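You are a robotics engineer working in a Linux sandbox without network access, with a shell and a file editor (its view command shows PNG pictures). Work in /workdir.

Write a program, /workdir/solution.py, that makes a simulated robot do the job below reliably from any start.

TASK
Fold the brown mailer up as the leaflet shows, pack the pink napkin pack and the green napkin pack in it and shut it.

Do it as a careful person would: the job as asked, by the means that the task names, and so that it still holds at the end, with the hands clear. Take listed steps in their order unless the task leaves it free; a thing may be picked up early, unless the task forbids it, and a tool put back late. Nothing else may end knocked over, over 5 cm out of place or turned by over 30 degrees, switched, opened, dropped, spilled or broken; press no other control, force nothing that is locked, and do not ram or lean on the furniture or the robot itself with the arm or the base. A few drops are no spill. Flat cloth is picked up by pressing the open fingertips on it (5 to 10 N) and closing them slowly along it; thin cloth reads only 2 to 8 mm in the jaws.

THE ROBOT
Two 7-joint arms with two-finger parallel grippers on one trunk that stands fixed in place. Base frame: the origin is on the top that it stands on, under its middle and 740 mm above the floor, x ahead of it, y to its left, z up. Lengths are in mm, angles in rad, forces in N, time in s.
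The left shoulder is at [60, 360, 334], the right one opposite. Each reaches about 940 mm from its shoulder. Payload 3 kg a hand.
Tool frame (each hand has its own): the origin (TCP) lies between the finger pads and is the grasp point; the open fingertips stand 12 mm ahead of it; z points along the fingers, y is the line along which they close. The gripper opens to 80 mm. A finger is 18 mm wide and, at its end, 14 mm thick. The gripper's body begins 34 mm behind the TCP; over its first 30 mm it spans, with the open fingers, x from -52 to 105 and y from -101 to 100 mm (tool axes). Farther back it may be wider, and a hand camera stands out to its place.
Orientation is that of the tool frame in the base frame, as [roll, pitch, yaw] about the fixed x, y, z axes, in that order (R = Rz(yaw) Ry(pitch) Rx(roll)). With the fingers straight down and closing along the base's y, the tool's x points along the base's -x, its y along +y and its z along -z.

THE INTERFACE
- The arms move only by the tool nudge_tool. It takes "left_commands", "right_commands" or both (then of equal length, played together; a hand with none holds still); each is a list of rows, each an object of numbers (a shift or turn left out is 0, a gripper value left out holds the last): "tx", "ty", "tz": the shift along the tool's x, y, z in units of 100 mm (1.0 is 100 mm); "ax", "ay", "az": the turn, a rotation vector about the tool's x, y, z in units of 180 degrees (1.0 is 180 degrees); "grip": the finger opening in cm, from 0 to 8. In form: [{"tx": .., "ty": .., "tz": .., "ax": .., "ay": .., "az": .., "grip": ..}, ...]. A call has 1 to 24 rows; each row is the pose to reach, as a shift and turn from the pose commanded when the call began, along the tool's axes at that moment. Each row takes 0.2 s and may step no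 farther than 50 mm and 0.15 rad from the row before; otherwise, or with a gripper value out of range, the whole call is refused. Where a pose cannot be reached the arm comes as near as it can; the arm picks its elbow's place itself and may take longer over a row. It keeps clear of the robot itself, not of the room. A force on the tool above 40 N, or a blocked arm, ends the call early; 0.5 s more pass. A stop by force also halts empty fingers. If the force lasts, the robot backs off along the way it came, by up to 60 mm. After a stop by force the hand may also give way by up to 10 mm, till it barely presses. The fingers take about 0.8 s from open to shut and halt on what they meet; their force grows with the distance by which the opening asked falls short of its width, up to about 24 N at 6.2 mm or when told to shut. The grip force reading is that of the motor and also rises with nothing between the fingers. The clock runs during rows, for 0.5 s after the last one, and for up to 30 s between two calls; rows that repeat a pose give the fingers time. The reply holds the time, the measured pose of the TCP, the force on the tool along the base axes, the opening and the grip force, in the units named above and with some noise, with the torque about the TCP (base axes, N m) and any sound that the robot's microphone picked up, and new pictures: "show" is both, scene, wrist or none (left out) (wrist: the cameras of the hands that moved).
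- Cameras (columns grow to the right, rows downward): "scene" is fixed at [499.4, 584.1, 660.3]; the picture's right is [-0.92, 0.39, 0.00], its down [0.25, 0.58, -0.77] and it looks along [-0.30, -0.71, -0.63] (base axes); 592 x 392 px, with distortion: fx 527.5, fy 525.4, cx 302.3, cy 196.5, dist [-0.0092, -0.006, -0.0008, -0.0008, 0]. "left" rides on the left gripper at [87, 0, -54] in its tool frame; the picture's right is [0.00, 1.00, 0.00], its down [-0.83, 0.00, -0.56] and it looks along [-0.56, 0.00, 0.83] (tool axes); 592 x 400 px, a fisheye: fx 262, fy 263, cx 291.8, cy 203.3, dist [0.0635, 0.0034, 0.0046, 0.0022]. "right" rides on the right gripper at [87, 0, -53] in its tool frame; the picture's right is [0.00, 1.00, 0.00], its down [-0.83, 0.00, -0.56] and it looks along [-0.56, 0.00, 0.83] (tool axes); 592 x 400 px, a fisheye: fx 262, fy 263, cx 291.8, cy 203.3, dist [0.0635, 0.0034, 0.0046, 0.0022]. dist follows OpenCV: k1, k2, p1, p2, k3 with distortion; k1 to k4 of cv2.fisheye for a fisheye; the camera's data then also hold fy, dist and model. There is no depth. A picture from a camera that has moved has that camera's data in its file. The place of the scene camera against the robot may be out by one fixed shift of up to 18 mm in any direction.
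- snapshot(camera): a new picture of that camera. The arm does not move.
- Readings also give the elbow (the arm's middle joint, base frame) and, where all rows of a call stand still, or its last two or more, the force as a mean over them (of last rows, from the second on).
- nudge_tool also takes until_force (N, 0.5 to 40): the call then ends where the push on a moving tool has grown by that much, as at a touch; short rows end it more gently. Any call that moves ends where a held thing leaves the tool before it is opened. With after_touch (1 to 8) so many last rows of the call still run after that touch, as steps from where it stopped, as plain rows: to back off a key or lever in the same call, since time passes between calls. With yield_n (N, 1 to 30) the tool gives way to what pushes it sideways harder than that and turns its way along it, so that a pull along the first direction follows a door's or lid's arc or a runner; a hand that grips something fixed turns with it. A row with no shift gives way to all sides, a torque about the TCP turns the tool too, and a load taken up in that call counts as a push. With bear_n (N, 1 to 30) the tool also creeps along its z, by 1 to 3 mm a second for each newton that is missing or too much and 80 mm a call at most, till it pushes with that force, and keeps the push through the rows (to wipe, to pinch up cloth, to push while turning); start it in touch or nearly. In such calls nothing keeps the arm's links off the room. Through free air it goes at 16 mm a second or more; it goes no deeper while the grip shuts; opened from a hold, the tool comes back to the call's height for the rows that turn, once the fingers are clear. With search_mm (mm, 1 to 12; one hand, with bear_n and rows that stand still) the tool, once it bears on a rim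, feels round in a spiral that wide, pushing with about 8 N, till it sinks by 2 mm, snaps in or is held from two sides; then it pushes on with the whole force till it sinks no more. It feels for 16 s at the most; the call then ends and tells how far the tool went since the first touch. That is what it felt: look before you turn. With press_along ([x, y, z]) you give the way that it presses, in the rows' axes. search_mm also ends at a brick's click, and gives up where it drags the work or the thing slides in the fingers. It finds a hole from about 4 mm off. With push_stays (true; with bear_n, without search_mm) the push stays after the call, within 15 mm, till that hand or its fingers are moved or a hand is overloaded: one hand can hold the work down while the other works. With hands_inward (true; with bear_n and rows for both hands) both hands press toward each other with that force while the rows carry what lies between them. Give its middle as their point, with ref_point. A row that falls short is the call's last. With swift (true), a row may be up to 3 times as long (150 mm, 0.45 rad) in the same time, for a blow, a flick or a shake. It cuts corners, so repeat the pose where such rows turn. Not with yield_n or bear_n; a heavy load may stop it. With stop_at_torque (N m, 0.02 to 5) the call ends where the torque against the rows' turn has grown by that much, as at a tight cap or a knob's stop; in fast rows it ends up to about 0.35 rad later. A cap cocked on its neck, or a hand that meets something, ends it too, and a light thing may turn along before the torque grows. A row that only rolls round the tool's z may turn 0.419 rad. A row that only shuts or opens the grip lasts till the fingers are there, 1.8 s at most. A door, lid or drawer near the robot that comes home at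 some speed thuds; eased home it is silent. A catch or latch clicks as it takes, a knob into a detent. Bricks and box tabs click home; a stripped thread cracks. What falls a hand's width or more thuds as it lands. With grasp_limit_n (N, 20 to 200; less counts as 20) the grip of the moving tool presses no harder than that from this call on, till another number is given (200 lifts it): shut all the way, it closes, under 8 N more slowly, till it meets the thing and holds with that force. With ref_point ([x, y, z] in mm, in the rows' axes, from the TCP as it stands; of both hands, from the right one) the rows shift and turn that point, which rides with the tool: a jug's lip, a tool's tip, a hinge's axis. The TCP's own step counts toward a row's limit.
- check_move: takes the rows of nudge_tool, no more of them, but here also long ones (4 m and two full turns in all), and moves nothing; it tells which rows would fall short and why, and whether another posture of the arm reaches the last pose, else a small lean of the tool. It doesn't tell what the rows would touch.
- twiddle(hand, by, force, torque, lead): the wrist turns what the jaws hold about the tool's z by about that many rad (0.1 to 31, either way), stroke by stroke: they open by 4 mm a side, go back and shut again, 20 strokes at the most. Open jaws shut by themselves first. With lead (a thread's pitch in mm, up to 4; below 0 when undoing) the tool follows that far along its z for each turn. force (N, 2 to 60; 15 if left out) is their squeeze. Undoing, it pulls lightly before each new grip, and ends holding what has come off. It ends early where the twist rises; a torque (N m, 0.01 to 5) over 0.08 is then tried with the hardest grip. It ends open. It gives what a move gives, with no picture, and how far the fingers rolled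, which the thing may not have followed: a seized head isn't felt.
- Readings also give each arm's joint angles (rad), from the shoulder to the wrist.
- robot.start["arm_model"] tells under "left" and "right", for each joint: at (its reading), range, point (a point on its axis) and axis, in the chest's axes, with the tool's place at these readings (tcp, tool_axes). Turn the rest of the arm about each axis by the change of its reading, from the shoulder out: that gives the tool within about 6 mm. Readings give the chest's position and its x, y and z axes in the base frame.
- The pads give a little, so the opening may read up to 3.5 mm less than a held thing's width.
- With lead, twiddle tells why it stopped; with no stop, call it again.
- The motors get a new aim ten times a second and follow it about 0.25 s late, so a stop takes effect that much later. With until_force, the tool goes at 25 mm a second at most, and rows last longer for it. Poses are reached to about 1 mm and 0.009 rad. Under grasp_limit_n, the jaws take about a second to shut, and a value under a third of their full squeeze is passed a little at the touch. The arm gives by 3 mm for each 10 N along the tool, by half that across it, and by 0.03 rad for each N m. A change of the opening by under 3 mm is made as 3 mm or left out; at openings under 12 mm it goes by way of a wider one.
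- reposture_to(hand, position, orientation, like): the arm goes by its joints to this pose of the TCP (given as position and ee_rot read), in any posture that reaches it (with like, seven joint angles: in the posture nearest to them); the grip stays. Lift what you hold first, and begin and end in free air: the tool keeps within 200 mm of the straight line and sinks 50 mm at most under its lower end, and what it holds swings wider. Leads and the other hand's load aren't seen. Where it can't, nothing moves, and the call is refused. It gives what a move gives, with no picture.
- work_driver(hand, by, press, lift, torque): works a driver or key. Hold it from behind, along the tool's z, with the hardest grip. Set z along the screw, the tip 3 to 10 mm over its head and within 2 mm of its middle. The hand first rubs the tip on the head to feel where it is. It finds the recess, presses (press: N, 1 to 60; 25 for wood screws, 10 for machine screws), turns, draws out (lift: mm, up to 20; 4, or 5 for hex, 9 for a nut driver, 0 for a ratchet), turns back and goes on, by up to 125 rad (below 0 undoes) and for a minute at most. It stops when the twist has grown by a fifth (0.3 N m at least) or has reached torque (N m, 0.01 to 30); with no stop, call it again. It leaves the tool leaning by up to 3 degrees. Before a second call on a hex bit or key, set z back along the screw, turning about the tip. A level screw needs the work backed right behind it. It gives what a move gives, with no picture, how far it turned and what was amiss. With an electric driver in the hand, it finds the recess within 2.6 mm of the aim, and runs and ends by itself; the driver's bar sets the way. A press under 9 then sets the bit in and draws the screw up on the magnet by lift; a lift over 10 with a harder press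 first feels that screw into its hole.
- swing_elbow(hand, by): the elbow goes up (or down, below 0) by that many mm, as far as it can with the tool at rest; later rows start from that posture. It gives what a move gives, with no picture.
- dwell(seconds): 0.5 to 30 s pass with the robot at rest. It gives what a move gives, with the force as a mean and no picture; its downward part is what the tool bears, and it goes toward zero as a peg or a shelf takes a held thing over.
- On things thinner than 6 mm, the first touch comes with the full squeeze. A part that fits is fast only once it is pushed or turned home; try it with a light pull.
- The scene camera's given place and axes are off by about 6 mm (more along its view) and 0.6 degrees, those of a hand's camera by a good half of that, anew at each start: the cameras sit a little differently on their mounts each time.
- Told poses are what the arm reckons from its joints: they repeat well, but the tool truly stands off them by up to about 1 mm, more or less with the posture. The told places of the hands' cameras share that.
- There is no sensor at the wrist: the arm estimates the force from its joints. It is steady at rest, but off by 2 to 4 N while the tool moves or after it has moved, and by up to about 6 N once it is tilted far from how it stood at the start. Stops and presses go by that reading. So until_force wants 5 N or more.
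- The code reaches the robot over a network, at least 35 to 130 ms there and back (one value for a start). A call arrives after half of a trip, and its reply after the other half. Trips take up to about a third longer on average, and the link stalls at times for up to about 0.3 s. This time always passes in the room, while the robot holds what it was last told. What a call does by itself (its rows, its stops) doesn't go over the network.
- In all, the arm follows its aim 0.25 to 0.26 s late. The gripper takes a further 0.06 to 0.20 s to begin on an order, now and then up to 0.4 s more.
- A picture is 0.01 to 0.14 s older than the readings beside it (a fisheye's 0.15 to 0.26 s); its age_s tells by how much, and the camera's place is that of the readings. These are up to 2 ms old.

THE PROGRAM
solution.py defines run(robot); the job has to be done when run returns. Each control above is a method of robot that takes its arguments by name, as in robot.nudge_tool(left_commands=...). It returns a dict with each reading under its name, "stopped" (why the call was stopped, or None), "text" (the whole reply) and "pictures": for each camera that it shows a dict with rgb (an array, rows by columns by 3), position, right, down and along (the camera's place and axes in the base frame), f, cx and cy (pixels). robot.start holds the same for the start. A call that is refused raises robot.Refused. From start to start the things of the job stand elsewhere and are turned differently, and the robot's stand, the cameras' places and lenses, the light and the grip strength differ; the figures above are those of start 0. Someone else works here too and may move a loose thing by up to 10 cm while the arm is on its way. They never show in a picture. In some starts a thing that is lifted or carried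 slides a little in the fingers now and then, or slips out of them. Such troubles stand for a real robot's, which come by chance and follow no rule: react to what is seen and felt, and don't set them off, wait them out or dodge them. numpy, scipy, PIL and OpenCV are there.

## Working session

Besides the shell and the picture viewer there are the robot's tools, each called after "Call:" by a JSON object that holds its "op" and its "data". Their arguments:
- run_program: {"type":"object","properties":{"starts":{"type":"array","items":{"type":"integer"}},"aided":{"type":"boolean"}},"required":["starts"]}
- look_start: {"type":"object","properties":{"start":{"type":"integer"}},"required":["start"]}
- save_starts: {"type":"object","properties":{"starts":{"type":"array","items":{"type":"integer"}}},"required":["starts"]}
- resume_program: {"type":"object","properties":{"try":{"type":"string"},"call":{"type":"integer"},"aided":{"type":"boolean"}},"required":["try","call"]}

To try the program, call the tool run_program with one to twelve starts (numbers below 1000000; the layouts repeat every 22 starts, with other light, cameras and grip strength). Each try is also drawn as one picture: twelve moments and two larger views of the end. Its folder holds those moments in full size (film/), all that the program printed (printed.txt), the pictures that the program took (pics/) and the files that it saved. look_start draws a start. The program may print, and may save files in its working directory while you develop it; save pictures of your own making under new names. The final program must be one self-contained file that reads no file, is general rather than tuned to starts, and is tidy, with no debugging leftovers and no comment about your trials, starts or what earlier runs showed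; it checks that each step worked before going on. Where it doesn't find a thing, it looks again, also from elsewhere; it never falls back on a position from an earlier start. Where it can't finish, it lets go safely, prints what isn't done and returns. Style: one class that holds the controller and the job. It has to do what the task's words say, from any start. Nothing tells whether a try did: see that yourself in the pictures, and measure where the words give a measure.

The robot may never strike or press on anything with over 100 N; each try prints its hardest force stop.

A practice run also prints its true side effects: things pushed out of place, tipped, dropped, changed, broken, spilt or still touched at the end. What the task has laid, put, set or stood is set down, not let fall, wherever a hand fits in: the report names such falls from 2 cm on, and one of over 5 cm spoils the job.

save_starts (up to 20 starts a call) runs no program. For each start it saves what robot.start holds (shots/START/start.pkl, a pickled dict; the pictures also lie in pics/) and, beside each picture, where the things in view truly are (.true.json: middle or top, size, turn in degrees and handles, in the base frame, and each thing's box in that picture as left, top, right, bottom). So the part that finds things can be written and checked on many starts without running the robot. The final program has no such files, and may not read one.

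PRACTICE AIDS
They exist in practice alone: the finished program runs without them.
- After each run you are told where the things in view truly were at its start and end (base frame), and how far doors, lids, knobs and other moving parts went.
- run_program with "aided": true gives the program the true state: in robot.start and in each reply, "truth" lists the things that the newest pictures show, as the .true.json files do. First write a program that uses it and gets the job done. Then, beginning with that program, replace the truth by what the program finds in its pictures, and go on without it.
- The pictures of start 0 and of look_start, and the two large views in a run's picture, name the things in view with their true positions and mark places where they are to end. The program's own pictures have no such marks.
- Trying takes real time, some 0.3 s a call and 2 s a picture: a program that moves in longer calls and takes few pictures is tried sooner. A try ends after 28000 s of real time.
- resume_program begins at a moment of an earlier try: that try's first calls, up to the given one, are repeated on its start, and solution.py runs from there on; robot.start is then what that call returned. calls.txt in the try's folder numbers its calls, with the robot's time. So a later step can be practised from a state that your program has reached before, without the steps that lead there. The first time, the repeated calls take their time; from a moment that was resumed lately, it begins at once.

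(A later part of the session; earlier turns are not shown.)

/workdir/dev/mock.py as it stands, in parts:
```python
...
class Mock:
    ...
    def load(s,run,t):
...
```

```bash
cd /workdir/dev; cat dbg.py x8.py x9.py ed.py; cat mock.py
```

```text
import re, pickle, glob, time, copy, sys, traceback
np.set_printoptions(precision=1, suppress=True, linewidth=200)
TNAME={n:'brown mailer '+n.replace('tuck','tuck flap').replace('wing','lid wing') for n in PANELS if n!='base'}
def short(n): return ''.join(w[0] for w in n.split())+('d' if n=='lid' else '')
class Dev(MailerJob):
    VERB=0; GUARD=True
    def __init__(s,robot):
        super().__init__(robot); s.mock=type(robot).__name__=='Mock'; s.truth={}; s.log=[]; s.note(robot.start); s.n=0; s.saved=[]
        if s.mock:
            for h in HANDS: T=np.eye(4); T[:3,3],T[:3,:3]=robot.cmd[h]; s.aim[h]=T
            if getattr(robot,'state',None): s.__dict__.update(robot.state)
        elif robot.start['time_s']>0:
            import base64,zlib
            s.__dict__.update(pickle.loads(zlib.decompress(base64.b64decode(STATE)))); s.note(robot.start); print('state at',s.n,[round(distance(s.aim[h],s.measured(h))[0]) for h in HANDS])
    def mark(s,tag=None):
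        if tag: print('== %s: call %d t%.0f cpu%.0f'%(tag,s.n,s.reading['time_s'],time.process_time()))
        c=s.__dict__.pop('_c',None)
        if c is None or c[0] is not s.clutter: c=[s.clutter,np.clip(s.clutter,-400,400).astype(np.int16)]
        d=copy.deepcopy({k:v for k,v in s.__dict__.items() if k not in('robot','reading','log','mock','saved','clutter','debug','blank_rings','boxes','boxes_for','VERB','GUARD')}); d['clutter']=c[1]; s._c=c
        if s.mock:
            if tag: s.robot.dump('/workdir/dev/ck/%s.pkl'%tag.split()[0],d)
            return
        s.log.append(dict(state=d,reading={k:v for k,v in s.reading.items() if k not in('pictures','arm_model','text','truth')}))
    def flush(s):
        if not s.mock: pickle.dump(s.log,open('state.pkl','wb')); pickle.dump(s.saved,open('shots.pkl','wb'))
    def note(s,r):
        for t in r.get('truth') or []: s.truth[t['name']]=t
    def call(s,control,**a):
        r=super().call(control,**a); s.note(r); s.n+=1
        for l in (r.get('text') or '').split('\n'):
            if l and not re.match(r'(left|right)(_| joints allow)|chest|time_s|stops so far|taken|heard|stopped in row|truth|picture',l): print('   TEXT',s.n,l[:200])
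        return r
    def true_place(s): m=s.truth['brown mailer']; return np.array([*m['centre'][:2],m['yaw']],float)
    def true_pack(s,c): m=s.truth.get(c+' napkin pack'); return m and np.array([*m['centre'][:2],m['yaw']],float)
    def true_angles(s): return {n:s.truth[t]['now'] for n,t in TNAME.items() if t in s.truth}
    def off(s,place=None):
        place=s.place if place is None else place; p=s.true_place(); return np.append(lying(place)[:2,:2].T@(p-place)[:2],wrap(p[2]-place[2]))
    def rep(s,tag,h=None):
        if s.place is None: return
        o='%d %s'%(s.n,tag); M=lying(s.place)
        if 'brown mailer' in s.truth:
            A=s.true_angles(); ch={n:v for n,v in A.items() if abs(v-getattr(s,'shown',{}).get(n,0))>1.4}; s.shown={**getattr(s,'shown',{}),**ch}
            o+=' M%+.0f%+.0f%+.0f'%tuple(s.off())+(' tilt%d'%s.truth['brown mailer']['tilt'] if s.truth['brown mailer']['tilt'] else '')+' '+' '.join('%s=%.0f'%(short(n),v) for n,v in ch.items())
        if h: o+=' |%s F%.0f,%.0f,%.0f w%.1f'%(h[0],*(M[:3,:3].T@s.reading[h+'_contact_force']),s.opening(h)); e=distance(s.aim[h],s.measured(h)); o+=' e%.0f'%e[0] if e[0]>1.5 else ''
        if s.mock and s.VERB>1: o+=' '+str(s.robot.touched()).replace("'",'')
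        print(o)
    def move(s,hand,leg,*a,**k):
        f=sys._getframe(1); tag=[n for n,v in f.f_locals.items() if v is leg]; tag=tag[0] if tag else f.f_code.co_name
        try: r=super().move(hand,leg,*a,**k)
        finally:
            s.mark()
            if s.VERB: s.rep(tag,hand)
        if r: print('   heard',r)
        return r
    def opening(s,h): w=super().opening(h); return max(w,1) if s.mock else w
    def wait(s,t): super().wait(t); s.mark()
    def take_posture(s,hand,joints,like=None):
        super().take_posture(hand,joints,like); s.mark(); e=np.abs(s.joints(hand)-joints).max()
        if e>.15: print('   posture',hand,'off %.2f'%e,like is not None)
    def haul(s,hand,stroke,joints,route): print('haul',hand,route[0],route[8],route[-1]); super().haul(hand,stroke,joints,route)
    def drag(s,shift): print('drag',shift); super().drag(shift)
    def prepare(s,tasks):
        h,c=super().prepare(tasks); print('prepared',h,s.place,'gap %.0f'%max(s.plan(lying(s.place)[None],t)[0][0] for t in tasks)); return h,c
    def pick(s,hand,colour,stroke,joints): print('pick',hand,colour,s.packs[colour],joints); return super().pick(hand,colour,stroke,joints)
    def set_down(s,hand,stroke,spot,joints): print('set down',spot); return super().set_down(hand,stroke,spot,joints)
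    def until(s,done,what,*a,**k):
        s.mark(what); super().until(done,what,*a,**k)
class Guarded(Dev):
    def shoot(s,hand):
        shot=super().shoot(hand); f=sys._getframe(1); tags=[]
        while f and len(tags)<4:
            if f.f_code.co_name[0]!='<' and f.f_code.co_name not in tags: tags.append(f.f_code.co_name)
            f=f.f_back
        pic={k:v for k,v in shot.items() if k not in('kind','rgb','frame')}; pic['png']=cv2.imencode('.png',shot['rgb'].astype(np.uint8))[1]
        s.mark(); s.saved.append(dict(tags=tags,n=s.n,hand=hand,pic=pic,state=s.log[-1]['state'],tool=s.measured(hand),joints={k:s.joints(k) for k in HANDS})); return shot
    def check(s,tag):
        if 'brown mailer' not in s.truth: print(tag,s.place,' '.join('%s=%.0f'%(short(n),v) for n,v in s.angles.items() if abs(v)>2)); return
        e=s.off(); A=s.true_angles(); d={n:s.angles[n]-v for n,v in A.items()}
        bad=np.hypot(*e[:2])>3 or abs(e[2])>1.5 or max(map(abs,d.values()))>8
        print('%d %s %s err'%(s.n,tag,s.place),e,' '.join('%s=%.0f%+.0f'%(short(n),A[n],v) for n,v in d.items() if abs(v)>2.5),'BAD'*int(bad))
        if bad and s.GUARD: s.place=s.true_place(); s.angles.update(A); s.seen_angles=dict(s.angles)
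    def survey(s):
        if s.place is not None: return
        super().survey(); s.check('survey'); print('table',s.table.round(3).tolist()); s.mark()
    def match_mailer(s,shots):
        r=super().match_mailer(shots); s.bad=getattr(s,'bad',[])+[round(float(r[0]),3)]; return r
    def find_mailer(s):
        s.bad=[]
        try: super().find_mailer()
        except Setback as e:
            if not(s.GUARD and s.truth): raise
            print('FIND FAILED',e)
        s.check('find%s'%s.bad); s.mark()
    def match_pack(s,shots,colour):
        p=super().match_pack(shots,colour); t=s.true_pack(colour)
        if p is None or t is None: print('  %d pack'%s.n,colour,p,t); return p
        e=p-t; e[2]=wrap(2*e[2])/2; print('  %d pack'%s.n,colour,p,'err',e,'z',s.truth[colour+' napkin pack']['centre'][2],'tilt',s.truth[colour+' napkin pack'].get('tilt')); return p
    def match_load(s,hand,held):
        r=super().match_load(hand,held); t=s.truth.get(s.carried+' napkin pack'); c=carry(r,np.array([[0,0,8.]]))[0]
        print('  %d load'%s.n,c,'taken',carry(held,np.array([[0,0,8.]]))[0],'turn %.0f'%distance(r,held)[1],'true',t and (carry(np.linalg.inv(s.measured(hand)),np.array([t['centre']]))[0],t.get('tilt'))); return r
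    def glance(s,hand):
        r=super().glance(hand); print('  %d glance'%s.n,r[0]-s.place,'%.3f %.3f'%r[1:],'true',s.true_place()-s.place if s.truth else '')
class Blind(Dev):
    TAB={0:(396,-736),3:(298,-446),8:(298,-444),13:(395,-640),14:(347,-793),15:(394,-742),17:(444,-640),5:(396,-640),19:(646,-443),20:(640,-846)}
    def shoot(s,hand): return None
    def glance(s,hand): pass
    def survey(s):
        if s.place is not None: return
        for hand in HANDS: s.rise(hand, max(0, TALLEST + 72 - s.aim[hand][2, 3]))
        s.rest(*HANDS)
        if not getattr(s,'NOTOUR',0): s.tour(*OVERVIEWS, ((190, 0), -50, 30, 520), ((190, 0), 50, 30, 520))
        s.place=s.true_place(); lay=s.robot.lay; e=s.robot.edge; y=s.TAB.get(lay,(0,np.clip(-643+1.1*s.place[1],-846,-444)))[1]
        s.table=np.array([(1,0,e),(-1,0,738-e),(0,1,y+1286),(0,-1,-y)],float)
        x0,y0={19:(363,-122),20:(378,-521)}.get(lay,(-330,-210)); u=((MAP[...,0]>x0)&(MAP[...,0]<x0+193)&(MAP[...,1]>y0)&(MAP[...,1]<y0+420)).astype(np.uint8)
        s.clutter=CELL*(cv2.distanceTransform(1-u,cv2.DIST_L2,5).clip(0,999)-cv2.distanceTransform(u,cv2.DIST_L2,5))
        for c in COLOURS: s.packs[c]=s.true_pack(c)
    def match_mailer(s,shots): return 0,s.true_place(),{**s.angles,**s.true_angles()}
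    def match_pack(s,shots,colour): return s.true_pack(colour)
    def match_load(s,hand,held): return held
def Job(robot): return (Blind if type(robot).__name__=='Mock' else Guarded)(robot)
class Tee:
    """prints go to log.txt; only lines that start with ! are shown"""
    def __init__(s): s.f=open('log.txt','w'); s.o=sys.stdout; s.b=''
    def write(s,t):
        s.f.write(t); s.f.flush(); s.b+=t
        while '\n' in s.b:
            l,s.b=s.b.split('\n',1)
            if l.startswith(('Setback','NOT DONE','== end','Traceback')): s.o.write(l[:130]+'\n')
    def flush(s): pass
def drive(robot,f,verb=1,quiet=True):
    import contextlib
    with contextlib.redirect_stdout(Tee() if quiet and type(robot).__name__!='Mock' else sys.stdout):
        j=Job(robot); j.VERB=verb
        try: f(j)
        except Setback as e: print('NOT DONE',e)
        except Exception: traceback.print_exc(file=sys.stdout)
        finally: j.mark('end'); j.flush()
def run(robot): drive(robot,lambda j:j.run())
def go(j):
    h='right'; M=lying(j.place); x=(np.linalg.inv(M)@j.aim[h])[0,3]; side=int(np.sign(x)); print(x)
    for a in (146,149,152,155,158,161,164,167):
        st=mirrored(j.wall_stroke((68,-59),(0,-1),58.5,(-13,a),-1),side)
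        push=st[2][-1:]; j.move(h,push,step=2)
        if np.linalg.norm(j.reading[h+'_contact_force'])>30: break
    j.wait(4); j.rep('w',h); j.snap()
    away=st[3]; j.move(h,away,step=20)
    for i in range(3): j.wait(10); j.rep('w',h)
def run(robot): drive(robot,go,quiet=False)
def sub(f,a,b):
    f=f if '.' in f else __import__('glob').glob('/workdir/dev/parts/%s*'%f)[0]
    s=open(f).read(); assert s.count(a)==1,(f,a,s.count(a)); open(f,'w').write(s.replace(a,b))
"""Own stand-in for the robot: floating compliant hands + card physics, kinematic arms for clearances."""
import numpy as np, mujoco, pickle, json, cv2, copy
from scipy.spatial.transform import Rotation as Rot
from scipy.spatial import ConvexHull
import kin
from kin import fk, ik, logR, box, cyl
def mir(P): return [(-x,y) for x,y in P]
def sym(P): return P+mir(P)[::-1]
def rect(x0,x1,y0,y1): return [(x0,y0),(x1,y0),(x1,y1),(x0,y1)]
EAR=[(94.8,65),(145,65),(148,68),(148,98),(124,112),(94.8,114)]
WING=[(86,121),(98,125),(113,136),(126,152),(134.5,168),(134.5,206),(86,224)]
def panels():
    P={'base':(None,None,None,rect(-98.2,98.2,-59,59)),
     'front wall':('base',(0,-59),(-1,0),rect(-94.8,94.8,-117.5,-59)),
     'back wall':('base',(0,59),(1,0),rect(-94.8,94.8,59,117.7)),
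     'lid':('back wall',(0,117.7),(1,0),rect(-86,86,117.7,232.3)),
     'tuck flap':('lid',(0,232.3),(1,0),sym([(80.5,232.3),(80.5,264),(75,278),(61,284)]))}
    for s,n in ((1,'right'),(-1,'left')):
        f=lambda Q:[(s*x,y) for x,y in Q]
        P[n+' front ear']=('front wall',(s*94.8,-88),(0,-s),f([(x,-y) for x,y in EAR]))
        P[n+' back ear']=('back wall',(s*94.8,88),(0,-s),f(EAR))
        P[n+' outer wall']=('base',(s*98.2,0),(0,-s),f(rect(98.2,157.3,-59.3,59.3)))
        P[n+' wall top']=(n+' outer wall',(s*157.3,0),(0,-s),f(rect(157.3,164.2,-55,55)))
        P[n+' inner wall']=(n+' wall top',(s*164.2,0),(0,-s),f([(164.2,-55),(219.5,-52.5),(219.5,52.5),(164.2,55)]))
        P[n+' lid wing']=('lid',(s*86,175),(0,-s),f(WING))
    return P
PAN=panels()
PAR=dict(k=0.0062,yld=13.,fr=0.0,dens=10.,mu_t=.5,mu_c=.5,mu_f=.8,soft=1,tau=2.)   # k: Nm/rad per mm of crease
def fm(a): return ' '.join('%.6g'%x for x in np.ravel(a))
def build(par):
    meshes=[]
    def mesh(P):
        meshes.append('<mesh name="m%d" vertex="%s"/>'%(len(meshes),fm(np.array(P)/1000))); return 'm%d'%(len(meshes)-1)
    def body(n,org):
        pa,pv,ax,poly=PAN[n]; o=np.array([*(pv or (0,0)),1.5]); poly=np.array(poly,float)
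        s='<body name="%s" pos="%s">'%(n,fm((o-org)/1000))
        if pa:
            L=np.ptp(poly@np.array(ax,float))
            s+='<joint name="%s" axis="%g %g 0" stiffness="%g" damping="%g" armature="3e-5" frictionloss="%g" solimpfriction="0.99 0.999 0.001" solreffriction="0.004 1"/>'%(n,*ax,par['k']*L,par['k']*L*.06,par['fr']*L)
        else: s+='<freejoint name="base"/>'
        V=np.array([[x,y,z] for x,y in poly for z in (0,3)])-o
        if len(poly)==4 and len(set(poly[:,0]))==2 and len(set(poly[:,1]))==2:
            g='type="box" pos="%s" size="%s"'%(fm(V.mean(0)/1000),fm(np.ptp(V,axis=0)/2000))
        else: g='type="mesh" mesh="%s"'%mesh(V)
        s+='<geom name="%s" %s density="%g" friction="%g" contype="1" conaffinity="7"/>'%(n,g,par['dens']/.003,par['mu_c'])
        B=lambda x0,x1,y0,y1:'<geom name="%s %g %g" type="box" pos="%s" size="%s" density="%g" friction="%g" contype="1" conaffinity="7"/>'%(n,x0,y0,fm((np.array([x0+x1,y0+y1,3])/2-o)/1000),fm(np.abs([x1-x0,y1-y0,3])/2000),par['dens']/.003,par['mu_c'])
        if n=='base':
            s=s.replace('size="0.0982','size="0.0895')
            for k in (1,-1): s+=B(k*94,k*98.2,-59,59)+''.join(B(k*89.5,k*94,*y) for y in ((-59,-43),(-18.5,18.5),(43,59)))
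        if 'inner' in n:
            k=np.sign(pv[0]); s+=B(k*219.5,k*224.2,20,41)+B(k*219.5,k*224.2,-41,-20)
        return s+''.join(body(c,o) for c in PAN if PAN[c][0]==n)+'</body>'
    W=body('base',np.zeros(3)); A='';E=''
    for n in ('pink','green'):
        W+='<body name="%s"><freejoint name="%s"/><geom name="%s" type="box" size=".0525 .026 .008" mass=".6" friction=".5" contype="1" conaffinity="7"/></body>'%(n,n,n)
    for h in ('left','right'):
        W+='<body name="%s_aim" mocap="true"><site name="%s_aim"/></body>'%(h,h)
        W+='<body name="%s_hand" gravcomp="1"><freejoint name="%s"/><inertial pos="0 0 0" mass="3" diaginertia=".03 .03 .03"/><site name="%s"/>'%(h,h,h)
        for i,P in enumerate(kin.HAND): W+='<geom name="%s_%s" type="mesh" mesh="%s" contype="2" conaffinity="4" friction=".5"/>'%(h,['palm','block','cam','stalk'][i],mesh(P))
        for k in (1,-1):
            W+='<body name="%s_f%d" gravcomp="1"><inertial pos="0 0 0" mass=".1" diaginertia="1e-5 1e-5 1e-5"/><joint name="%s_f%d" type="slide" axis="0 %d 0" range="0 .04" damping="150" solreflimit=".004 1" solimplimit=".99 .999 .001"/>'%(h,k,h,k,k)
            W+='<geom name="%s_f%d" type="box" pos="0 %g .002" size=".0087 .007 .010" contype="2" conaffinity="4" friction="%g" priority="1"/>'%(h,k,.007*k,par['mu_f'])
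            W+='<geom name="%s_f%d_" type="mesh" mesh="%s" contype="2" conaffinity="4" friction=".5" priority="1"/></body>'%(h,k,mesh(np.vstack([kin.FINGER[:8],box((-8.7,8.7),(.5,14),(-8,-6))])*[1,k,1]))
            A+='<position name="%s_f%d" joint="%s_f%d" kp="7800" forcerange="-24 24"/>'%(h,k,h,k)
< truncated lines 218-227 >
...y><equality>%s</equality><actuator>%s</actuator></mujoco>'''%(''.join(meshes),W,E,A)
def quat(R): return Rot.from_matrix(R).as_quat(scalar_first=True)
EDGE=dict(zip(range(22),[396,392,400,298,445,396,392,400,298,335,340,398,298,395,347,394,298,444,450,646,640,350]))
class Refused(Exception): pass
class Mock:
    Refused=Refused
    def __init__(s,start,par=None,pose=None,edge=None,warn=12):
        s.lay=start%22; s.par={**PAR,**(par or {})}; s.m=m=mujoco.MjModel.from_xml_string(build(s.par)); s.d=d=mujoco.MjData(m); s.warn=warn; s.edge=edge or EDGE[start%22]
        a=m.joint('base').dofadr[0]; m.dof_damping[a:a+6]=[2,2,2,.02,.02,.02]; mujoco.mj_setConst(m,d)
        st=pickle.load(open(f'/workdir/shots/{start}/start.pkl','rb'))
        T={t['name']:t for k in (start%22,start%22+22) for t in json.load(open(f'/workdir/shots/{k}/pics/000_scene.true.json'))['things']}
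        for n,k in (('base','brown mailer'),('pink','pink napkin pack'),('green','green napkin pack')):
            c,y=list(T[k]['centre']),T[k]['yaw']
            if n=='base':
                c[2]=1.5
                if pose is not None: c[:2],y=pose[:2],pose[2]
            d.joint(n).qpos=[*np.array(c)/1000,*quat(Rot.from_euler('z',y,degrees=True).as_matrix())]
        d.mocap_pos[m.body('table').mocapid[0]]=[((edge or EDGE[start%22])-380)/1000,0,-.015]
        s.q={};s.cmd={};s.grip={}
        for h in ('left','right'):
            s.q[h]=np.array(st[h+'_joint angles']); F=fk(h,s.q[h])[8]; s.cmd[h]=(F[:3,3],F[:3,:3]); s.grip[h]=80
            d.joint(h).qpos=[*F[:3,3]/1000,*quat(F[:3,:3])]; s.aim(h,*s.cmd[h])
            for k in (1,-1): d.joint(f'{h}_f{k}').qpos=.04; d.actuator(f'{h}_f{k}').ctrl=.04
            s.links(h)
        s.names=[n for n in PAN if n!='base']; s.adr=np.array([m.joint(n).qposadr[0] for n in s.names]); s.vadr=np.array([m.joint(n).dofadr[0] for n in s.names])
        s.rest=np.zeros(len(s.names))
        gid=lambda p:[i for i in range(m.ngeom) if m.geom(i).name.startswith(p)]
        arm={h:[i for i in gid(h+'_') ] for h in ('left','right')}; nm=lambda i:m.geom(i).name
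        s.pairs=[(a,b) for a in arm['left'] for b in arm['right'] if not('_l0' in nm(a) and '_l0' in nm(b))]
        card=[m.geom(n).id for n in PAN]
        for h in arm:
            for a in arm[h]:
                n=nm(a)[len(h):]
                if n[:3] in('_l0','_l1','_l2'): continue
                s.pairs+=[(a,b) for b in gid('post')]
                if n[:2]!='_f': s.pairs.append((a,m.geom('table').id))
                if n[:3] not in ('_l3','_l4'): s.pairs+=[(a,b) for b in gid(h+'_l0')+gid(h+'_l1')+gid(h+'_l2')]
                if n[:2]=='_l': s.pairs+=[(a,b) for b in card]
        s.pairs=np.array(s.pairs)
        s.bore={}; s.locked=set(); s.frames=[]; s.log={}; s.touch={}; s.low={}; s.ncall=0; s.faces={}
        mujoco.mj_forward(m,d); s.start={**s.reply(None),'pictures':st['pictures'],'arm_model':st['arm_model']}
    def load(s,run,t):
        import glob
        st={};T={}
        for r in pickle.load(open(glob.glob(f'/workdir/runs/{run}*')[0]+'/log.pkl','rb')):
            if r.get('time_s',0)<=t+.01: st.update(r); T.update({x['name']:x for x in r.get('truth',[])})
        d=s.d
        for n,k in (('base','brown mailer'),('pink','pink napkin pack'),('green','green napkin pack')):
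            if k in T: d.joint(n).qpos=[*np.array(T[k]['centre'][:2])/1000,.0015 if n=='base' else T[k]['centre'][2]/1000,*quat(Rot.from_euler('z',T[k]['yaw'],degrees=True).as_matrix())]
        for i,n in enumerate(s.names): d.qpos[s.adr[i]]=s.rest[i]=np.radians(T.get('brown mailer '+n,{}).get('now',0))
        for h in s.q:
            s.q[h]=np.array(st[h+'_joint angles']); p=np.array(st[h+'_position']); R=Rot.from_euler('xyz',st[h+'_ee_rot']).as_matrix(); s.cmd[h]=(p,R); s.grip[h]=g=st[h+'_gripper_width']
            d.joint(h).qpos=[*p/1000,*quat(R)]; s.aim(h,p,R); s.links(h)
            for k in (1,-1): d.joint(f'{h}_f{k}').qpos=g/2000; d.actuator(f'{h}_f{k}').ctrl=g/2000
        for h,c in st.get('cmd',{}).items(): s.cmd[h]=c; s.aim(h,*c)
        s.plastic(); mujoco.mj_forward(s.m,d); s.start={**s.start,**s.reply(None)}
    def put(s,place=None,angles={},packs={}):
        d=s.d
        for n,pl,z in [('base',place,1.5)]+[(c,v,8) for c,v in packs.items()]:
            if pl is not None: d.joint(n).qpos=[pl[0]/1000,pl[1]/1000,z/1000,*quat(Rot.from_euler('z',pl[2],degrees=True).as_matrix())]
        for n,a in angles.items():
            i=s.names.index(n.replace('tuck','tuck flap').replace('wing','lid wing')); d.qpos[s.adr[i]]=s.rest[i]=np.radians(a)
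        s.plastic(); mujoco.mj_forward(s.m,d); return s.reply(None)
    def aim(s,h,p,R):
        i=s.m.body(h+'_aim').mocapid[0]; s.d.mocap_pos[i]=p/1000; mujoco.mju_mat2Quat(s.d.mocap_quat[i],np.ascontiguousarray(R).ravel())
    def links(s,h):
        for i,F in enumerate(fk(h,s.q[h])[:8]):
            k=s.m.body(f'{h}_l{i}').mocapid[0]; s.d.mocap_pos[k]=F[:3,3]/1000; mujoco.mju_mat2Quat(s.d.mocap_quat[k],np.ascontiguousarray(F[:3,:3]).ravel())
    def force(s,h):
        b=s.d.body(h+'_hand'); i=s.m.body(h+'_aim').mocapid[0]; R=b.xmat.reshape(3,3); v=s.d.joint(h).qvel[:3]
        return R@(np.array([6700,6700,3300])*(R.T@(b.xpos-s.d.mocap_pos[i]))+np.array([280,280,200])*(R.T@v))
    def plastic(s):
        q=s.d.qpos[s.adr]; y=np.radians(s.par['yld']); w=np.maximum(y,.405*np.abs(q))
        s.rest+=(np.clip(s.rest,q-w,q+w)-s.rest)*.01/s.par['tau']
        e=s.rest-q
        if s.par['soft']: e=e*y/np.maximum(y,np.abs(s.rest)*.68)
        s.m.qpos_spring[s.adr]=q+np.clip(e,-y,y)
        if s.par.get('lock'):
            for i,n in enumerate(s.names):
                if 'wall' in n or 'ear' in n: s.m.qpos_spring[s.adr[i]]=s.rest[i]=np.pi/2; s.m.jnt_stiffness[s.m.joint(n).id]=20; s.m.dof_damping[s.vadr[i]]=1
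    def clear(s):
        m,d=s.m,s.d; a,b=s.pairs.T
        near=np.linalg.norm(d.geom_xpos[a]-d.geom_xpos[b],axis=1)-m.geom_rbound[a]-m.geom_rbound[b]<s.warn/1000
        for i,j in s.pairs[near]:
            x=mujoco.mj_geomDistance(m,d,i,j,s.warn/1000+.001,None)*1000
            if x<s.warn and x!=0:
                k=m.geom(i).name+'|'+m.geom(j).name
                if k.endswith('table') and x>s.warn/3: continue
                s.log[k]=min(s.log.get(k,99),round(x))
        f=np.zeros(6)
        for i,c in enumerate(d.contact[:d.ncon]):
            n=[m.geom(c.geom1).name,m.geom(c.geom2).name]
            if any('_' in x for x in n):
                mujoco.mj_contactForce(m,d,i,f); k='|'.join(sorted(x.replace('_f-1','_f').replace('_f1','_f') for x in n)); s.touch[k]=max(s.touch.get(k,0),round(f[0],1))
    def dump(s,f,state=None): pickle.dump(dict(state=state,bore=s.bore,qpos=s.d.qpos.copy(),ctrl=s.d.ctrl.copy(),mp=s.d.mocap_pos.copy(),mq=s.d.mocap_quat.copy(),rest=s.rest.copy(),q=dict(s.q),cmd=dict(s.cmd),grip=dict(s.grip)),open(f,'wb'))
    def restore(s,f):
        o=pickle.load(open(f,'rb')); d=s.d; d.qpos[:]=o['qpos']; d.qvel[:]=0; d.ctrl[:]=o['ctrl']; d.mocap_pos[:]=o['mp']; d.mocap_quat[:]=o['mq']; s.rest=o['rest']; s.q=o['q']; s.cmd=o['cmd']; s.grip=o['grip']; s.state=o['state']; s.bore=o['bore']
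        s.plastic(); mujoco.mj_forward(s.m,d); s.start={**s.start,**s.reply(None)}
    def advance(s,A,B,T=.2,until=None,f0=None):
        n=max(1,int(round(T/.01))); W={h:logR(A[h][1].T@B[h][1]) for h in B}
        for k in range(1,n+1):
            for h in B: s.aim(h,A[h][0]+(B[h][0]-A[h][0])*k/n,A[h][1]@cv2.Rodrigues(W[h]*k/n)[0])
            mujoco.mj_step(s.m,s.d,5); s.plastic()
            for h in B:
                F=s.force(h)
                if np.linalg.norm(F)>40 or (until and np.linalg.norm(F-f0[h])>until): return 'stopped (%s hand): force %.0f N'%(h,np.linalg.norm(F))
    def solve(s,h,p,R):
        s.q[h],e,r=ik(h,s.q[h],p,R); s.links(h)
        if e>1 or r>.01: s.log[h+' short']=max(s.log.get(h+' short',0),round(e+r*200))
        mg=np.minimum(s.q[h]-kin.LO,kin.HI-s.q[h]); j=mg.argmin()
        if mg[j]<.02: s.log[f'{h} q{j+1}']=round(s.q[h][j],2)
    def nudge_tool(s,left_commands=None,right_commands=None,show=None,until_force=None,bear_n=None,**kw):
        C={h:c for h,c in (('left',left_commands),('right',right_commands)) if c}; base={**s.cmd,**{h:v for h,v in s.bore.items() if h in C}}; [s.bore.pop(h,0) for h in C]; stop=None; f0={h:s.force(h) for h in C}
        creep=0
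        n=len(next(iter(C.values()))); assert n<=24
        for i in range(n):
            B={};T=.2
            for h,c in C.items():
                r=c[i]; p,R=base[h]; B[h]=(p+R@np.array([r.get(k,0) for k in ('tx','ty','tz')])*100,R@cv2.Rodrigues(np.array([r.get(k,0) for k in ('ax','ay','az')],float)*np.pi)[0])
                dd=np.linalg.norm(B[h][0]+creep*B[h][1][:,2]-s.cmd[h][0]); w=logR(s.cmd[h][1].T@B[h][1])
                if dd>50.01 or (np.linalg.norm(w)>.1501 and (np.linalg.norm(w[:2])>1e-3 or abs(w[2])>.419)): raise Refused('row too long')
                if until_force: T=max(T,dd/25)
                if 'grip' in r:
                    if abs(r['grip']*10-s.grip[h])>1 and dd<.01 and np.linalg.norm(w)<1e-4: T=.9
                    s.grip[h]=r['grip']*10
                    for k in (1,-1): s.d.actuator(f'{h}_f{k}').ctrl=s.grip[h]/2000-(.003 if s.grip[h]==0 else 0)
                if bear_n:
                    z=B[h][1][:,2]; creep+=np.clip((bear_n+s.force(h)@z)*.2,-3,3); B[h]=(B[h][0]+z*creep,B[h][1])
                s.solve(h,*B[h])
            stop=s.advance(s.cmd,B,T,until_force,f0); s.clear()
            if stop:
                for h in C: b=s.d.body(h+'_hand'); s.cmd[h]=(b.xpos*1000,b.xmat.reshape(3,3).copy()); s.aim(h,*s.cmd[h])
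                break
            s.cmd.update(B)
        s.idle(.5)
        if bear_n: b=s.d.body(h+'_hand'); s.bore[h]=(b.xpos*1000,b.xmat.reshape(3,3).copy())
        return s.reply(stop,show)
    def idle(s,T):
        for k in range(int(T/.01)): mujoco.mj_step(s.m,s.d,5); s.plastic()
    def dwell(s,seconds): s.idle(min(seconds,8)); return s.reply(None)
    def snapshot(s,camera): return s.reply(None)
    def reposture_to(s,hand,position,orientation,like=None):
        h=hand; p=np.array(position,float); R=Rot.from_euler('xyz',orientation).as_matrix(); q0=s.q[h]; q1,e,r=ik(h,q0 if like is None else like,p,R,200)
        s.bore.pop(h,0)
        if e>1: raise Refused('no posture')
        n=int(np.abs(q1-q0).max()/.12)+1
        for k in range(1,n+1):
            s.q[h]=q0+(q1-q0)*k/n; F=fk(h,s.q[h])[8]; B={h:(F[:3,3],F[:3,:3])}; s.links(h); s.advance(s.cmd,B); s.clear(); s.cmd.update(B)
        s.idle(.5); return s.reply(None)
    def reply(s,stop,show=None):
        d=s.d; r=dict(stopped=stop,text='',time_s=round(d.time,1),pictures={}); s.ncall+=1
        for h in s.q:
            b=d.body(h+'_hand'); r[h+'_position']=list(b.xpos*1000); r[h+'_ee_rot']=list(Rot.from_matrix(b.xmat.reshape(3,3)).as_euler('xyz'))
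            r[h+'_contact_force']=list(np.round(s.force(h),1)); r[h+'_gripper_width']=round(d.joint(h+'_f1').qpos[0]*2000,1); r[h+'_joint angles']=[round(float(x),3) for x in s.q[h]]
            r[h+'_grip_force']=round(-d.actuator(h+'_f1').force[0],1); r[h+'_elbow']=list(fk(h,s.q[h])[4][:3,3])
        T=[]
        for n,k in (('base','brown mailer'),('pink','pink napkin pack'),('green','green napkin pack')):
            R=d.body(n).xmat.reshape(3,3); T.append(dict(name=k,centre=list(np.round(d.body(n).xpos*1000,1)),yaw=round(np.degrees(np.arctan2(R[1,0],R[0,0])),1),tilt=round(np.degrees(np.arccos(min(1,R[2,2]))))))
        r['truth']=T+[dict(name='brown mailer '+n,now=round(np.degrees(d.qpos[a]),1)) for n,a in zip(s.names,s.adr)]
        if s.log: print('      !!',{k:float(v) for k,v in s.log.items()}); s.log={}
        if show: s.frames.append(s.render())
        return r
    def touched(s):
        t={k:float(v) for k,v in s.touch.items() if v>0}; s.touch={}; return t
    def render(s,views=((200,35),(-90,89.9)),size=440,span=620,arms=True):
        m,d=s.m,s.d; c=d.body('base').xpos*1000+[0,0,60]; R=d.body('base').xmat.reshape(3,3); yaw=np.arctan2(R[1,0],R[0,0]); out=[]
        for az,el in views:
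            a,e=np.radians(az)+yaw,np.radians(el); w=np.array([np.cos(a)*np.cos(e),np.sin(a)*np.cos(e),np.sin(e)]); u=np.array([-np.sin(a),np.cos(a),0]); v=np.cross(u,w); B=np.array([u,v,w])
            im=np.full((size,size,3),235,np.uint8); zb=np.full((size,size),-1e9); wire=[]; Y,X=np.mgrid[:size,:size]
                n=m.geom(g).name
                if g not in s.faces:
                    V=box(*[(-x,x) for x in m.geom_size[g]]) if m.geom_type[g]==6 else m.mesh_vert[m.mesh_vertadr[m.geom_dataid[g]]:][:m.mesh_vertnum[m.geom_dataid[g]]].astype(float)
                    H=ConvexHull(V); s.faces[g]=(V*1000,H.simplices,H.equations[:,:3])
                V,S,N=s.faces[g]; G=d.geom_xmat[g].reshape(3,3); P=(V@G.T+d.geom_xpos[g]*1000-c)@B.T*size/span+[size/2,size/2,0]; N=N@G.T@B.T
                if '_l' in n or n.startswith('post'):
                    if arms: wire.append((cv2.convexHull(P[:,:2].astype(np.int32)),(200,0,0) if 'left_' in n else (0,0,200) if 'right_' in n else (0,0,0)))
                    continue
                col=np.array((190,150,120) if n=='table' else (255,200,200) if 'left_' in n else (200,200,255) if 'right_' in n else (180,120,255) if n=='pink' else (80,200,80) if n=='green' else (60,120,200) if 'ear' in n or 'wing' in n else (120,200,230) if 'inner' in n or 'tuck' in n else (90,160,210))
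                for t,nn in zip(S,N):
                    if nn[2]<1e-3: continue
                    T=P[t]; x0,y0=np.clip(T[:,:2].min(0).astype(int),0,size); x1,y1=np.clip(T[:,:2].max(0).astype(int)+2,0,size)
                    if x1<=x0 or y1<=y0: continue
                    k=np.zeros((y1-y0,x1-x0),np.uint8); cv2.fillConvexPoly(k,np.round((T[:,:2]-[x0,y0])*16).astype(np.int32),1,shift=4)
                    z=np.clip(T[0,2]-(nn[0]*(X[y0:y1,x0:x1]-T[0,0])+nn[1]*(Y[y0:y1,x0:x1]-T[0,1]))/nn[2],T[:,2].min(),T[:,2].max()); k=(k>0)&(z>zb[y0:y1,x0:x1])
                    zb[y0:y1,x0:x1][k]=z[k]; im[y0:y1,x0:x1][k]=col*(.55+.45*abs(nn@[.4,-.5,.77]))
            for hh,col in wire: cv2.polylines(im,[hh],True,col,1)
            cv2.putText(im,'%d t%.0f'%(s.ncall,d.time),(4,14),0,.5,(0,0,0),1); out.append(im)
        return np.hstack(out)
    def film(s,f='/workdir/v/s.png',n=2):
        F=list(s.frames)
        if not F: return
        while len(F)%n: F.append(F[0]*0)
        cv2.imwrite(f,np.vstack([np.hstack(F[i:i+n]) for i in range(0,len(F),n)]))
if __name__=='__main__':
    import sys,time
    t=time.time(); r=Mock(int(sys.argv[1]),dict(lock=len(sys.argv)>2 and sys.argv[2][0] in 'LWTPpfcs')); ns={}
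    if len(sys.argv)>2: r.restore('/workdir/dev/ck/%s.pkl'%sys.argv[2])
    exec(compile(open('/workdir/solution.py').read(),'/workdir/solution.py','exec'),ns)
    try: ns['run'](r)
    finally: r.frames.append(r.render()); r.film()
    print('real',time.time()-t)
```

```bash
cd /workdir/runs; ls | tr '\n' ' '; for s in 0 17 14; do echo; echo "--- $s"; grep -n -A9 "^drag" 041_start$s/printed.txt | cut -c1-150 | head -42; done
```

```text
003_start19 004_start20 005_start18 006_start18 007_start18 009_start18 010_start18 011_start18 012_start18 013_start18 014_start18 015_start18 016_start18 017_start18 018_start18 019_start18 020_start18 021_start18 022_start18 023_start18 024_start1 024_start18 024_start4 025_start1 025_start18 026_start18 027_start18 028_start1 028_start18 028_start8 029_start18 029_start8 030_start18 031_start18 032_start18 033_start18 034_start18 035_start18 036_start18 037_start18 038_start18 039_start18 040_start0 040_start13 040_start14 040_start15 040_start17 040_start19 040_start20 040_start27 040_start3 040_start8 041_start0 041_start1 041_start12 041_start13 041_start14 041_start17 041_start3 041_start8 042_start0 
--- 0
21:drag [37.5  0. ]
22-  48 glance [-1.9 -0.8  0. ] 0.002 0.002 true [ 0.2 -1.2 -0. ]
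23-49 drag M-1+1-0  |r F0,-1,1 w60.0
24-50 down M-1+1-0  |r F2,2,7 w60.0 e2
25-51 drag M-2-0-0  |r F0,0,1 w60.0
26-52 rise M-2-0-0  |r F1,-0,1 w60.0
27-55 find[0.001] [ 262.  -122.8  129. ] err [-0.1  0.1 -0. ]  
28:drag [36.3  0. ]
29-  59 glance [-2.1  0.4  0. ] 0.001 0.001 true [-0.  -0.2 -0. ]
30-60 drag M-0+0-0  |r F2,-0,0 w60.0
31-61 down M-0+0-0  |r F2,2,8 w60.1 e2
32-62 drag M-4-3-0  |r F-0,-1,2 w59.9
33-63 rise M-4-3-0  |r F0,0,-1 w60.0 e2
34-66 find[0.001] [ 266.7 -122.9  129. ] err [-1.1  0.5 -0. ]  
35:drag [31.6  0. ]
36-  70 glance [-2.1  0.2  0. ] 0.001 0.001 true [ 0.3 -1.1 -0. ]
37-71 drag M-1+0-0  |r F-0,-0,1 w60.0
38-72 down M-1+0-0  |r F1,2,8 w60.0 e2
39-73 drag M-17-20-0  |r F3,3,9 w60.0 e2
40-74 rise M-17-20-0  |r F-0,1,-0 w60.0
41-77 find[0.001] [ 292.3 -122.3  129. ] err [-1.  -0.1 -0. ]  
42-  81 glance [-2.1 -0.  -0.1] 0.002 0.002 true [ 0.7 -0.7 -0. ]
43-82 raise_wall M-1-0-0  |l F0,-1,-0 w80.0
44-83 down M-1-0-0  |l F7,-2,20 w80.0 e7

--- 17
36:drag [24.9 -0.1]
37-  69 glance [-0.7 -0.3  0.1] 0.001 0.001 true [ 1.2  0.6 -0.1]
38-70 drag M+1-1-0  |l F-1,2,2 w60.1
39-71 down M+1-1-0  |l F-0,3,8 w60.3 e2
40-72 drag M+14-26+1  |l F-3,5,5 w59.8 e2
41-73 rise M+14-26+1  |l F1,2,-1 w60.1
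42-76 find[0.001] [348.3  -1.8  58.5] err [-0.3  0.2  0.5]  
43-  81 glance [-0.9  2.1 -0.2] 0.002 0.002 true [-0.3 -0.2  0.5]
44-82 raise_wall M-0+0+1  |r F-2,0,1 w80.0
45-83 down M+1-0+1  |r F-7,1,21 w79.8 e7

--- 14
```

```bash
cd /workdir/dev; cat kin.py | head -70; python3 -c "
import json
d=json.load(open('/workdir/shots/19/pics/000_scene.true.json'))
for t in d['things']:
    if 'mailer ' not in t['name']: print(t)
print([k for k in d])"
```

```text
import numpy as np
from scipy.spatial.transform import Rotation as Rot
from scipy.spatial import ConvexHull
LO=np.array([-2.862,-1.728,-2.862,0.105,-2.862,-0.576,-3.648]); HI=np.array([2.862,1.728,2.862,3.037,2.862,3.124,2.077])
DH=[(0,0,334),(0,-90,0),(0,90,316),(82.5,90,0),(-82.5,-90,384),(0,90,0),(88,90,0)]
MIR=np.diag([1.,-1,1,1])
def _T(a,al,d):
    c,s=np.cos(np.radians(al)),np.sin(np.radians(al))
    return np.array([[1,0,0,a],[0,c,-s,-s*d],[0,s,c,c*d],[0,0,0,1.]])
TS=[_T(*x) for x in DH]
def rz(t):
    c,s=np.cos(t),np.sin(t); return np.array([[c,-s,0,0],[s,c,0,0],[0,0,1,0],[0,0,0,1.]])
TOOL=rz(np.pi*.75); TOOL[2,3]=207.2
SG=np.array([1,1,1,-1,1,-1,1.]); OFF=np.array([0,0,0,0,0,np.pi,np.pi/4])
def fk(h,q):
    """frames of link0..7 and tool"""
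    t=SG*q+OFF; T=np.eye(4); T[:3,3]=[60,-360,0]; F=[T]
    for i in range(7): T=T@TS[i]@rz(t[i]); F.append(T)
    F.append(T@TOOL)
    if h=='left': F=[MIR@f@MIR for f in F]
    return F
def jac(h,F):
    F=np.array(F); sg=SG*(-1 if h=='left' else 1)
    ax=F[1:8,:3,2]*sg[:,None]
    return np.vstack([np.cross(ax,F[8,:3,3]-F[1:8,:3,3]).T/1000,ax.T])
def logR(R):
    w=np.array([R[2,1]-R[1,2],R[0,2]-R[2,0],R[1,0]-R[0,1]])/2; s=np.linalg.norm(w)
    if s<1e-9: return w
    return w/s*np.arctan2(s,(np.trace(R)-1)/2)
def ik(h,q,p,R,n=30):
    q=np.array(q,float)
    for it in range(n):
        F=fk(h,q); e=np.r_[(p-F[8][:3,3])/1000,logR(R@F[8][:3,:3].T)]
        if np.abs(e).max()<1e-5: break
        J=jac(h,F); free=np.ones(7)
        for k in range(3):
            Jf=J*free; dq=Jf.T@np.linalg.solve(Jf@Jf.T+1e-5*np.eye(6),e)
            bad=((q+dq>HI)&(q>=HI-1e-6))|((q+dq<LO)&(q<=LO+1e-6))
            if not bad.any(): break
            free[bad]=0
        q=np.clip(q+dq*min(1,.3/np.abs(dq).max()),LO,HI)
    return q,np.linalg.norm(e[:3])*1000,np.linalg.norm(e[3:])
def cyl(c,ax,r,a,b,n=12,ch=0):
    ax=np.array(ax,float); ax/=np.linalg.norm(ax); u=np.cross(ax,[.3,.5,.8]); u/=np.linalg.norm(u); v=np.cross(ax,u)
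    t=np.arange(n)*2*np.pi/n; ring=np.cos(t)[:,None]*u+np.sin(t)[:,None]*v
    L=[(a,r),(b,r)] if not ch else [(a,r-ch),(a+ch,r),(b-ch,r),(b,r-ch)]
    return np.vstack([np.array(c)+ax*z+ring*rr for z,rr in L])
def box(x,y,z): return np.array([[a,b,c] for a in x for b in y for c in z],float)
X,Y,Z=np.eye(3)
LINK={0:[np.vstack([box((-154,-60),(-90,90),(0,15)),cyl([0,0,0],Z,75,0,15),cyl([0,0,0],Z,57,100,140),box((-130,-100),(-55,55),(0,75))])],
 1:[np.vstack([cyl([0,0,0],Z,55,-192,-150),cyl([0,0,0],Y,55,-129,0,ch=15)])],
 2:[np.vstack([cyl([0,0,0],Y,55,-194,-150),cyl([0,0,0],Z,55,0,129,ch=15)])],
 3:[np.vstack([cyl([0,0,0],Z,55,-121,-90),cyl([82.5,0,0],Y,55,0,111,ch=15)])],
 4:[np.vstack([cyl([-82.5,0,0],Y,55,95,124),cyl([0,0,0],Z,55,0,111,ch=15)])],
 5:[np.vstack([cyl([0,0,0],Z,55,-265,-210),box((-25,25),(50,95),(-130,-120))]),np.vstack([box((-25,25),(50,95),(-130,-120)),box((-30,30),(80,128),(-55,-45))]),np.vstack([cyl([0,0,0],Y,50,44,130,ch=15),box((-30,30),(80,128),(-55,-45))])],
 6:[np.vstack([cyl([0,0,0],Z,48,-44,56,ch=8),cyl([88,0,0],Y,44,-51,82,ch=8)])],
 7:[np.vstack([cyl([0,0,0],Z,44,52,107),cyl([0,0,84],[1,1,0],20,0,95,ch=5)])]}
# hand in the tool frame
def handpts():
    P=[]
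    for z,x,y in [(-34,12,92),(-38,24,99),(-46,30,102),(-70,31.6,103),(-95,30,101),(-104,24,97)]:
        P+=list(box((-x,x),(-y+8,y-8),(z,)))+list(box((-x+7,x-7),(-y,y),(z,)))
    return np.array(P)
def rbox(c,R,s): return np.array(c)+box((-s[0],s[0]),(-s[1],s[1]),(-s[2],s[2]))@R.T
RC=Rot.from_rotvec([0,-np.radians(34.1),0]).as_matrix()
HAND=[handpts(),box((-53,-30),(-18,18),(-89,-50)),rbox([94.5,0,-70],RC,(13,13,14)),np.vstack([box((31,33),(-5,5),(-102,-90)),box((82,86),(-5,5),(-82,-71))])]
FINGER=np.vstack([box((-10.5,10.5),(8,26.4),(-42,-28)),box((-8.7,8.7),(0,14),(-6,12))])
if __name__=='__main__':
    import pickle,cv2
    from cam import *
{'name': 'brown mailer', 'centre': [14.0, 196.0, 2.0], 'size': [196.0, 118.0, 3.0], 'yaw': -96.0, 'tilt': 0, 'foot_top_z': [0.0, 3.0], 'box': [257, 235, 318, 256]}
{'name': 'pink napkin pack', 'centre': [77.0, 591.0, 8.0], 'size': [105.0, 52.0, 16.0], 'yaw': 104.0, 'tilt': 0, 'foot_top_z': [0.0, 16.0], 'box': [208, 213, 229, 222]}
{'name': 'green napkin pack', 'centre': [101.0, -89.0, 8.0], 'size': [105.0, 52.0, 16.0], 'yaw': 155.0, 'tilt': 0, 'foot_top_z': [0.0, 16.0], 'box': [365, 250, 410, 264]}
['time_s', 'things']
```

View /workdir/shots/19/pics/000_scene.png

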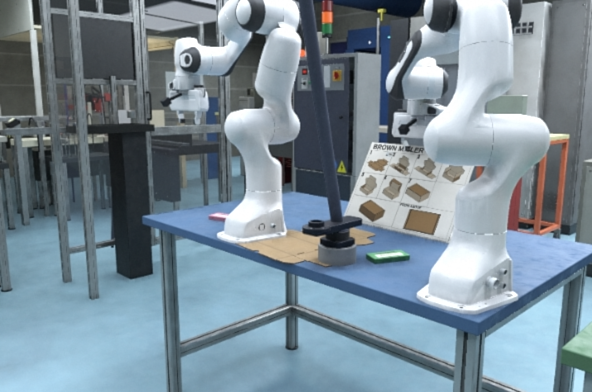

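```bash
cd /workdir; ls runs/040_start19 runs/040_start19/pics | head -40; python3 - <<'P'
import cv2,glob,numpy as np
F=sorted(glob.glob('/workdir/runs/040_start19/pics/*.png')); print(len(F))
G=sorted(glob.glob('/workdir/runs/040_start20/pics/*.png'))
def row(F): 
    I=[cv2.resize(cv2.imread(f),(592,400)) for f in F]; return np.hstack(I)
sel=lambda F:[f for f in F if 'scene' not in f]
a,b=sel(F),sel(G); print([x.split('/')[-1] for x in a])
cv2.imwrite('v/a.png',np.vstack([row([a[3],a[4],a[5]]),row([b[7],b[8],b[9]])]))
P
```

```text
runs/040_start19:
calls.txt
film
film.png
pics
printed.txt
shots.pkl
solution.py

runs/040_start19/pics:
000_left.json
000_left.png
000_right.json
000_right.png
000_scene.json
000_scene.png
005_left.json
005_left.png
007_right.json
007_right.png
011_left.json
011_left.png
016_right.json
016_right.png
022_right.json
022_right.png
026_right.json
026_right.png
032_left.json
032_left.png
035_left.json
035_left.png
11
['000_left.png', '000_right.png', '005_left.png', '007_right.png', '011_left.png', '016_right.png', '022_right.png', '026_right.png', '032_left.png', '035_left.png']
```

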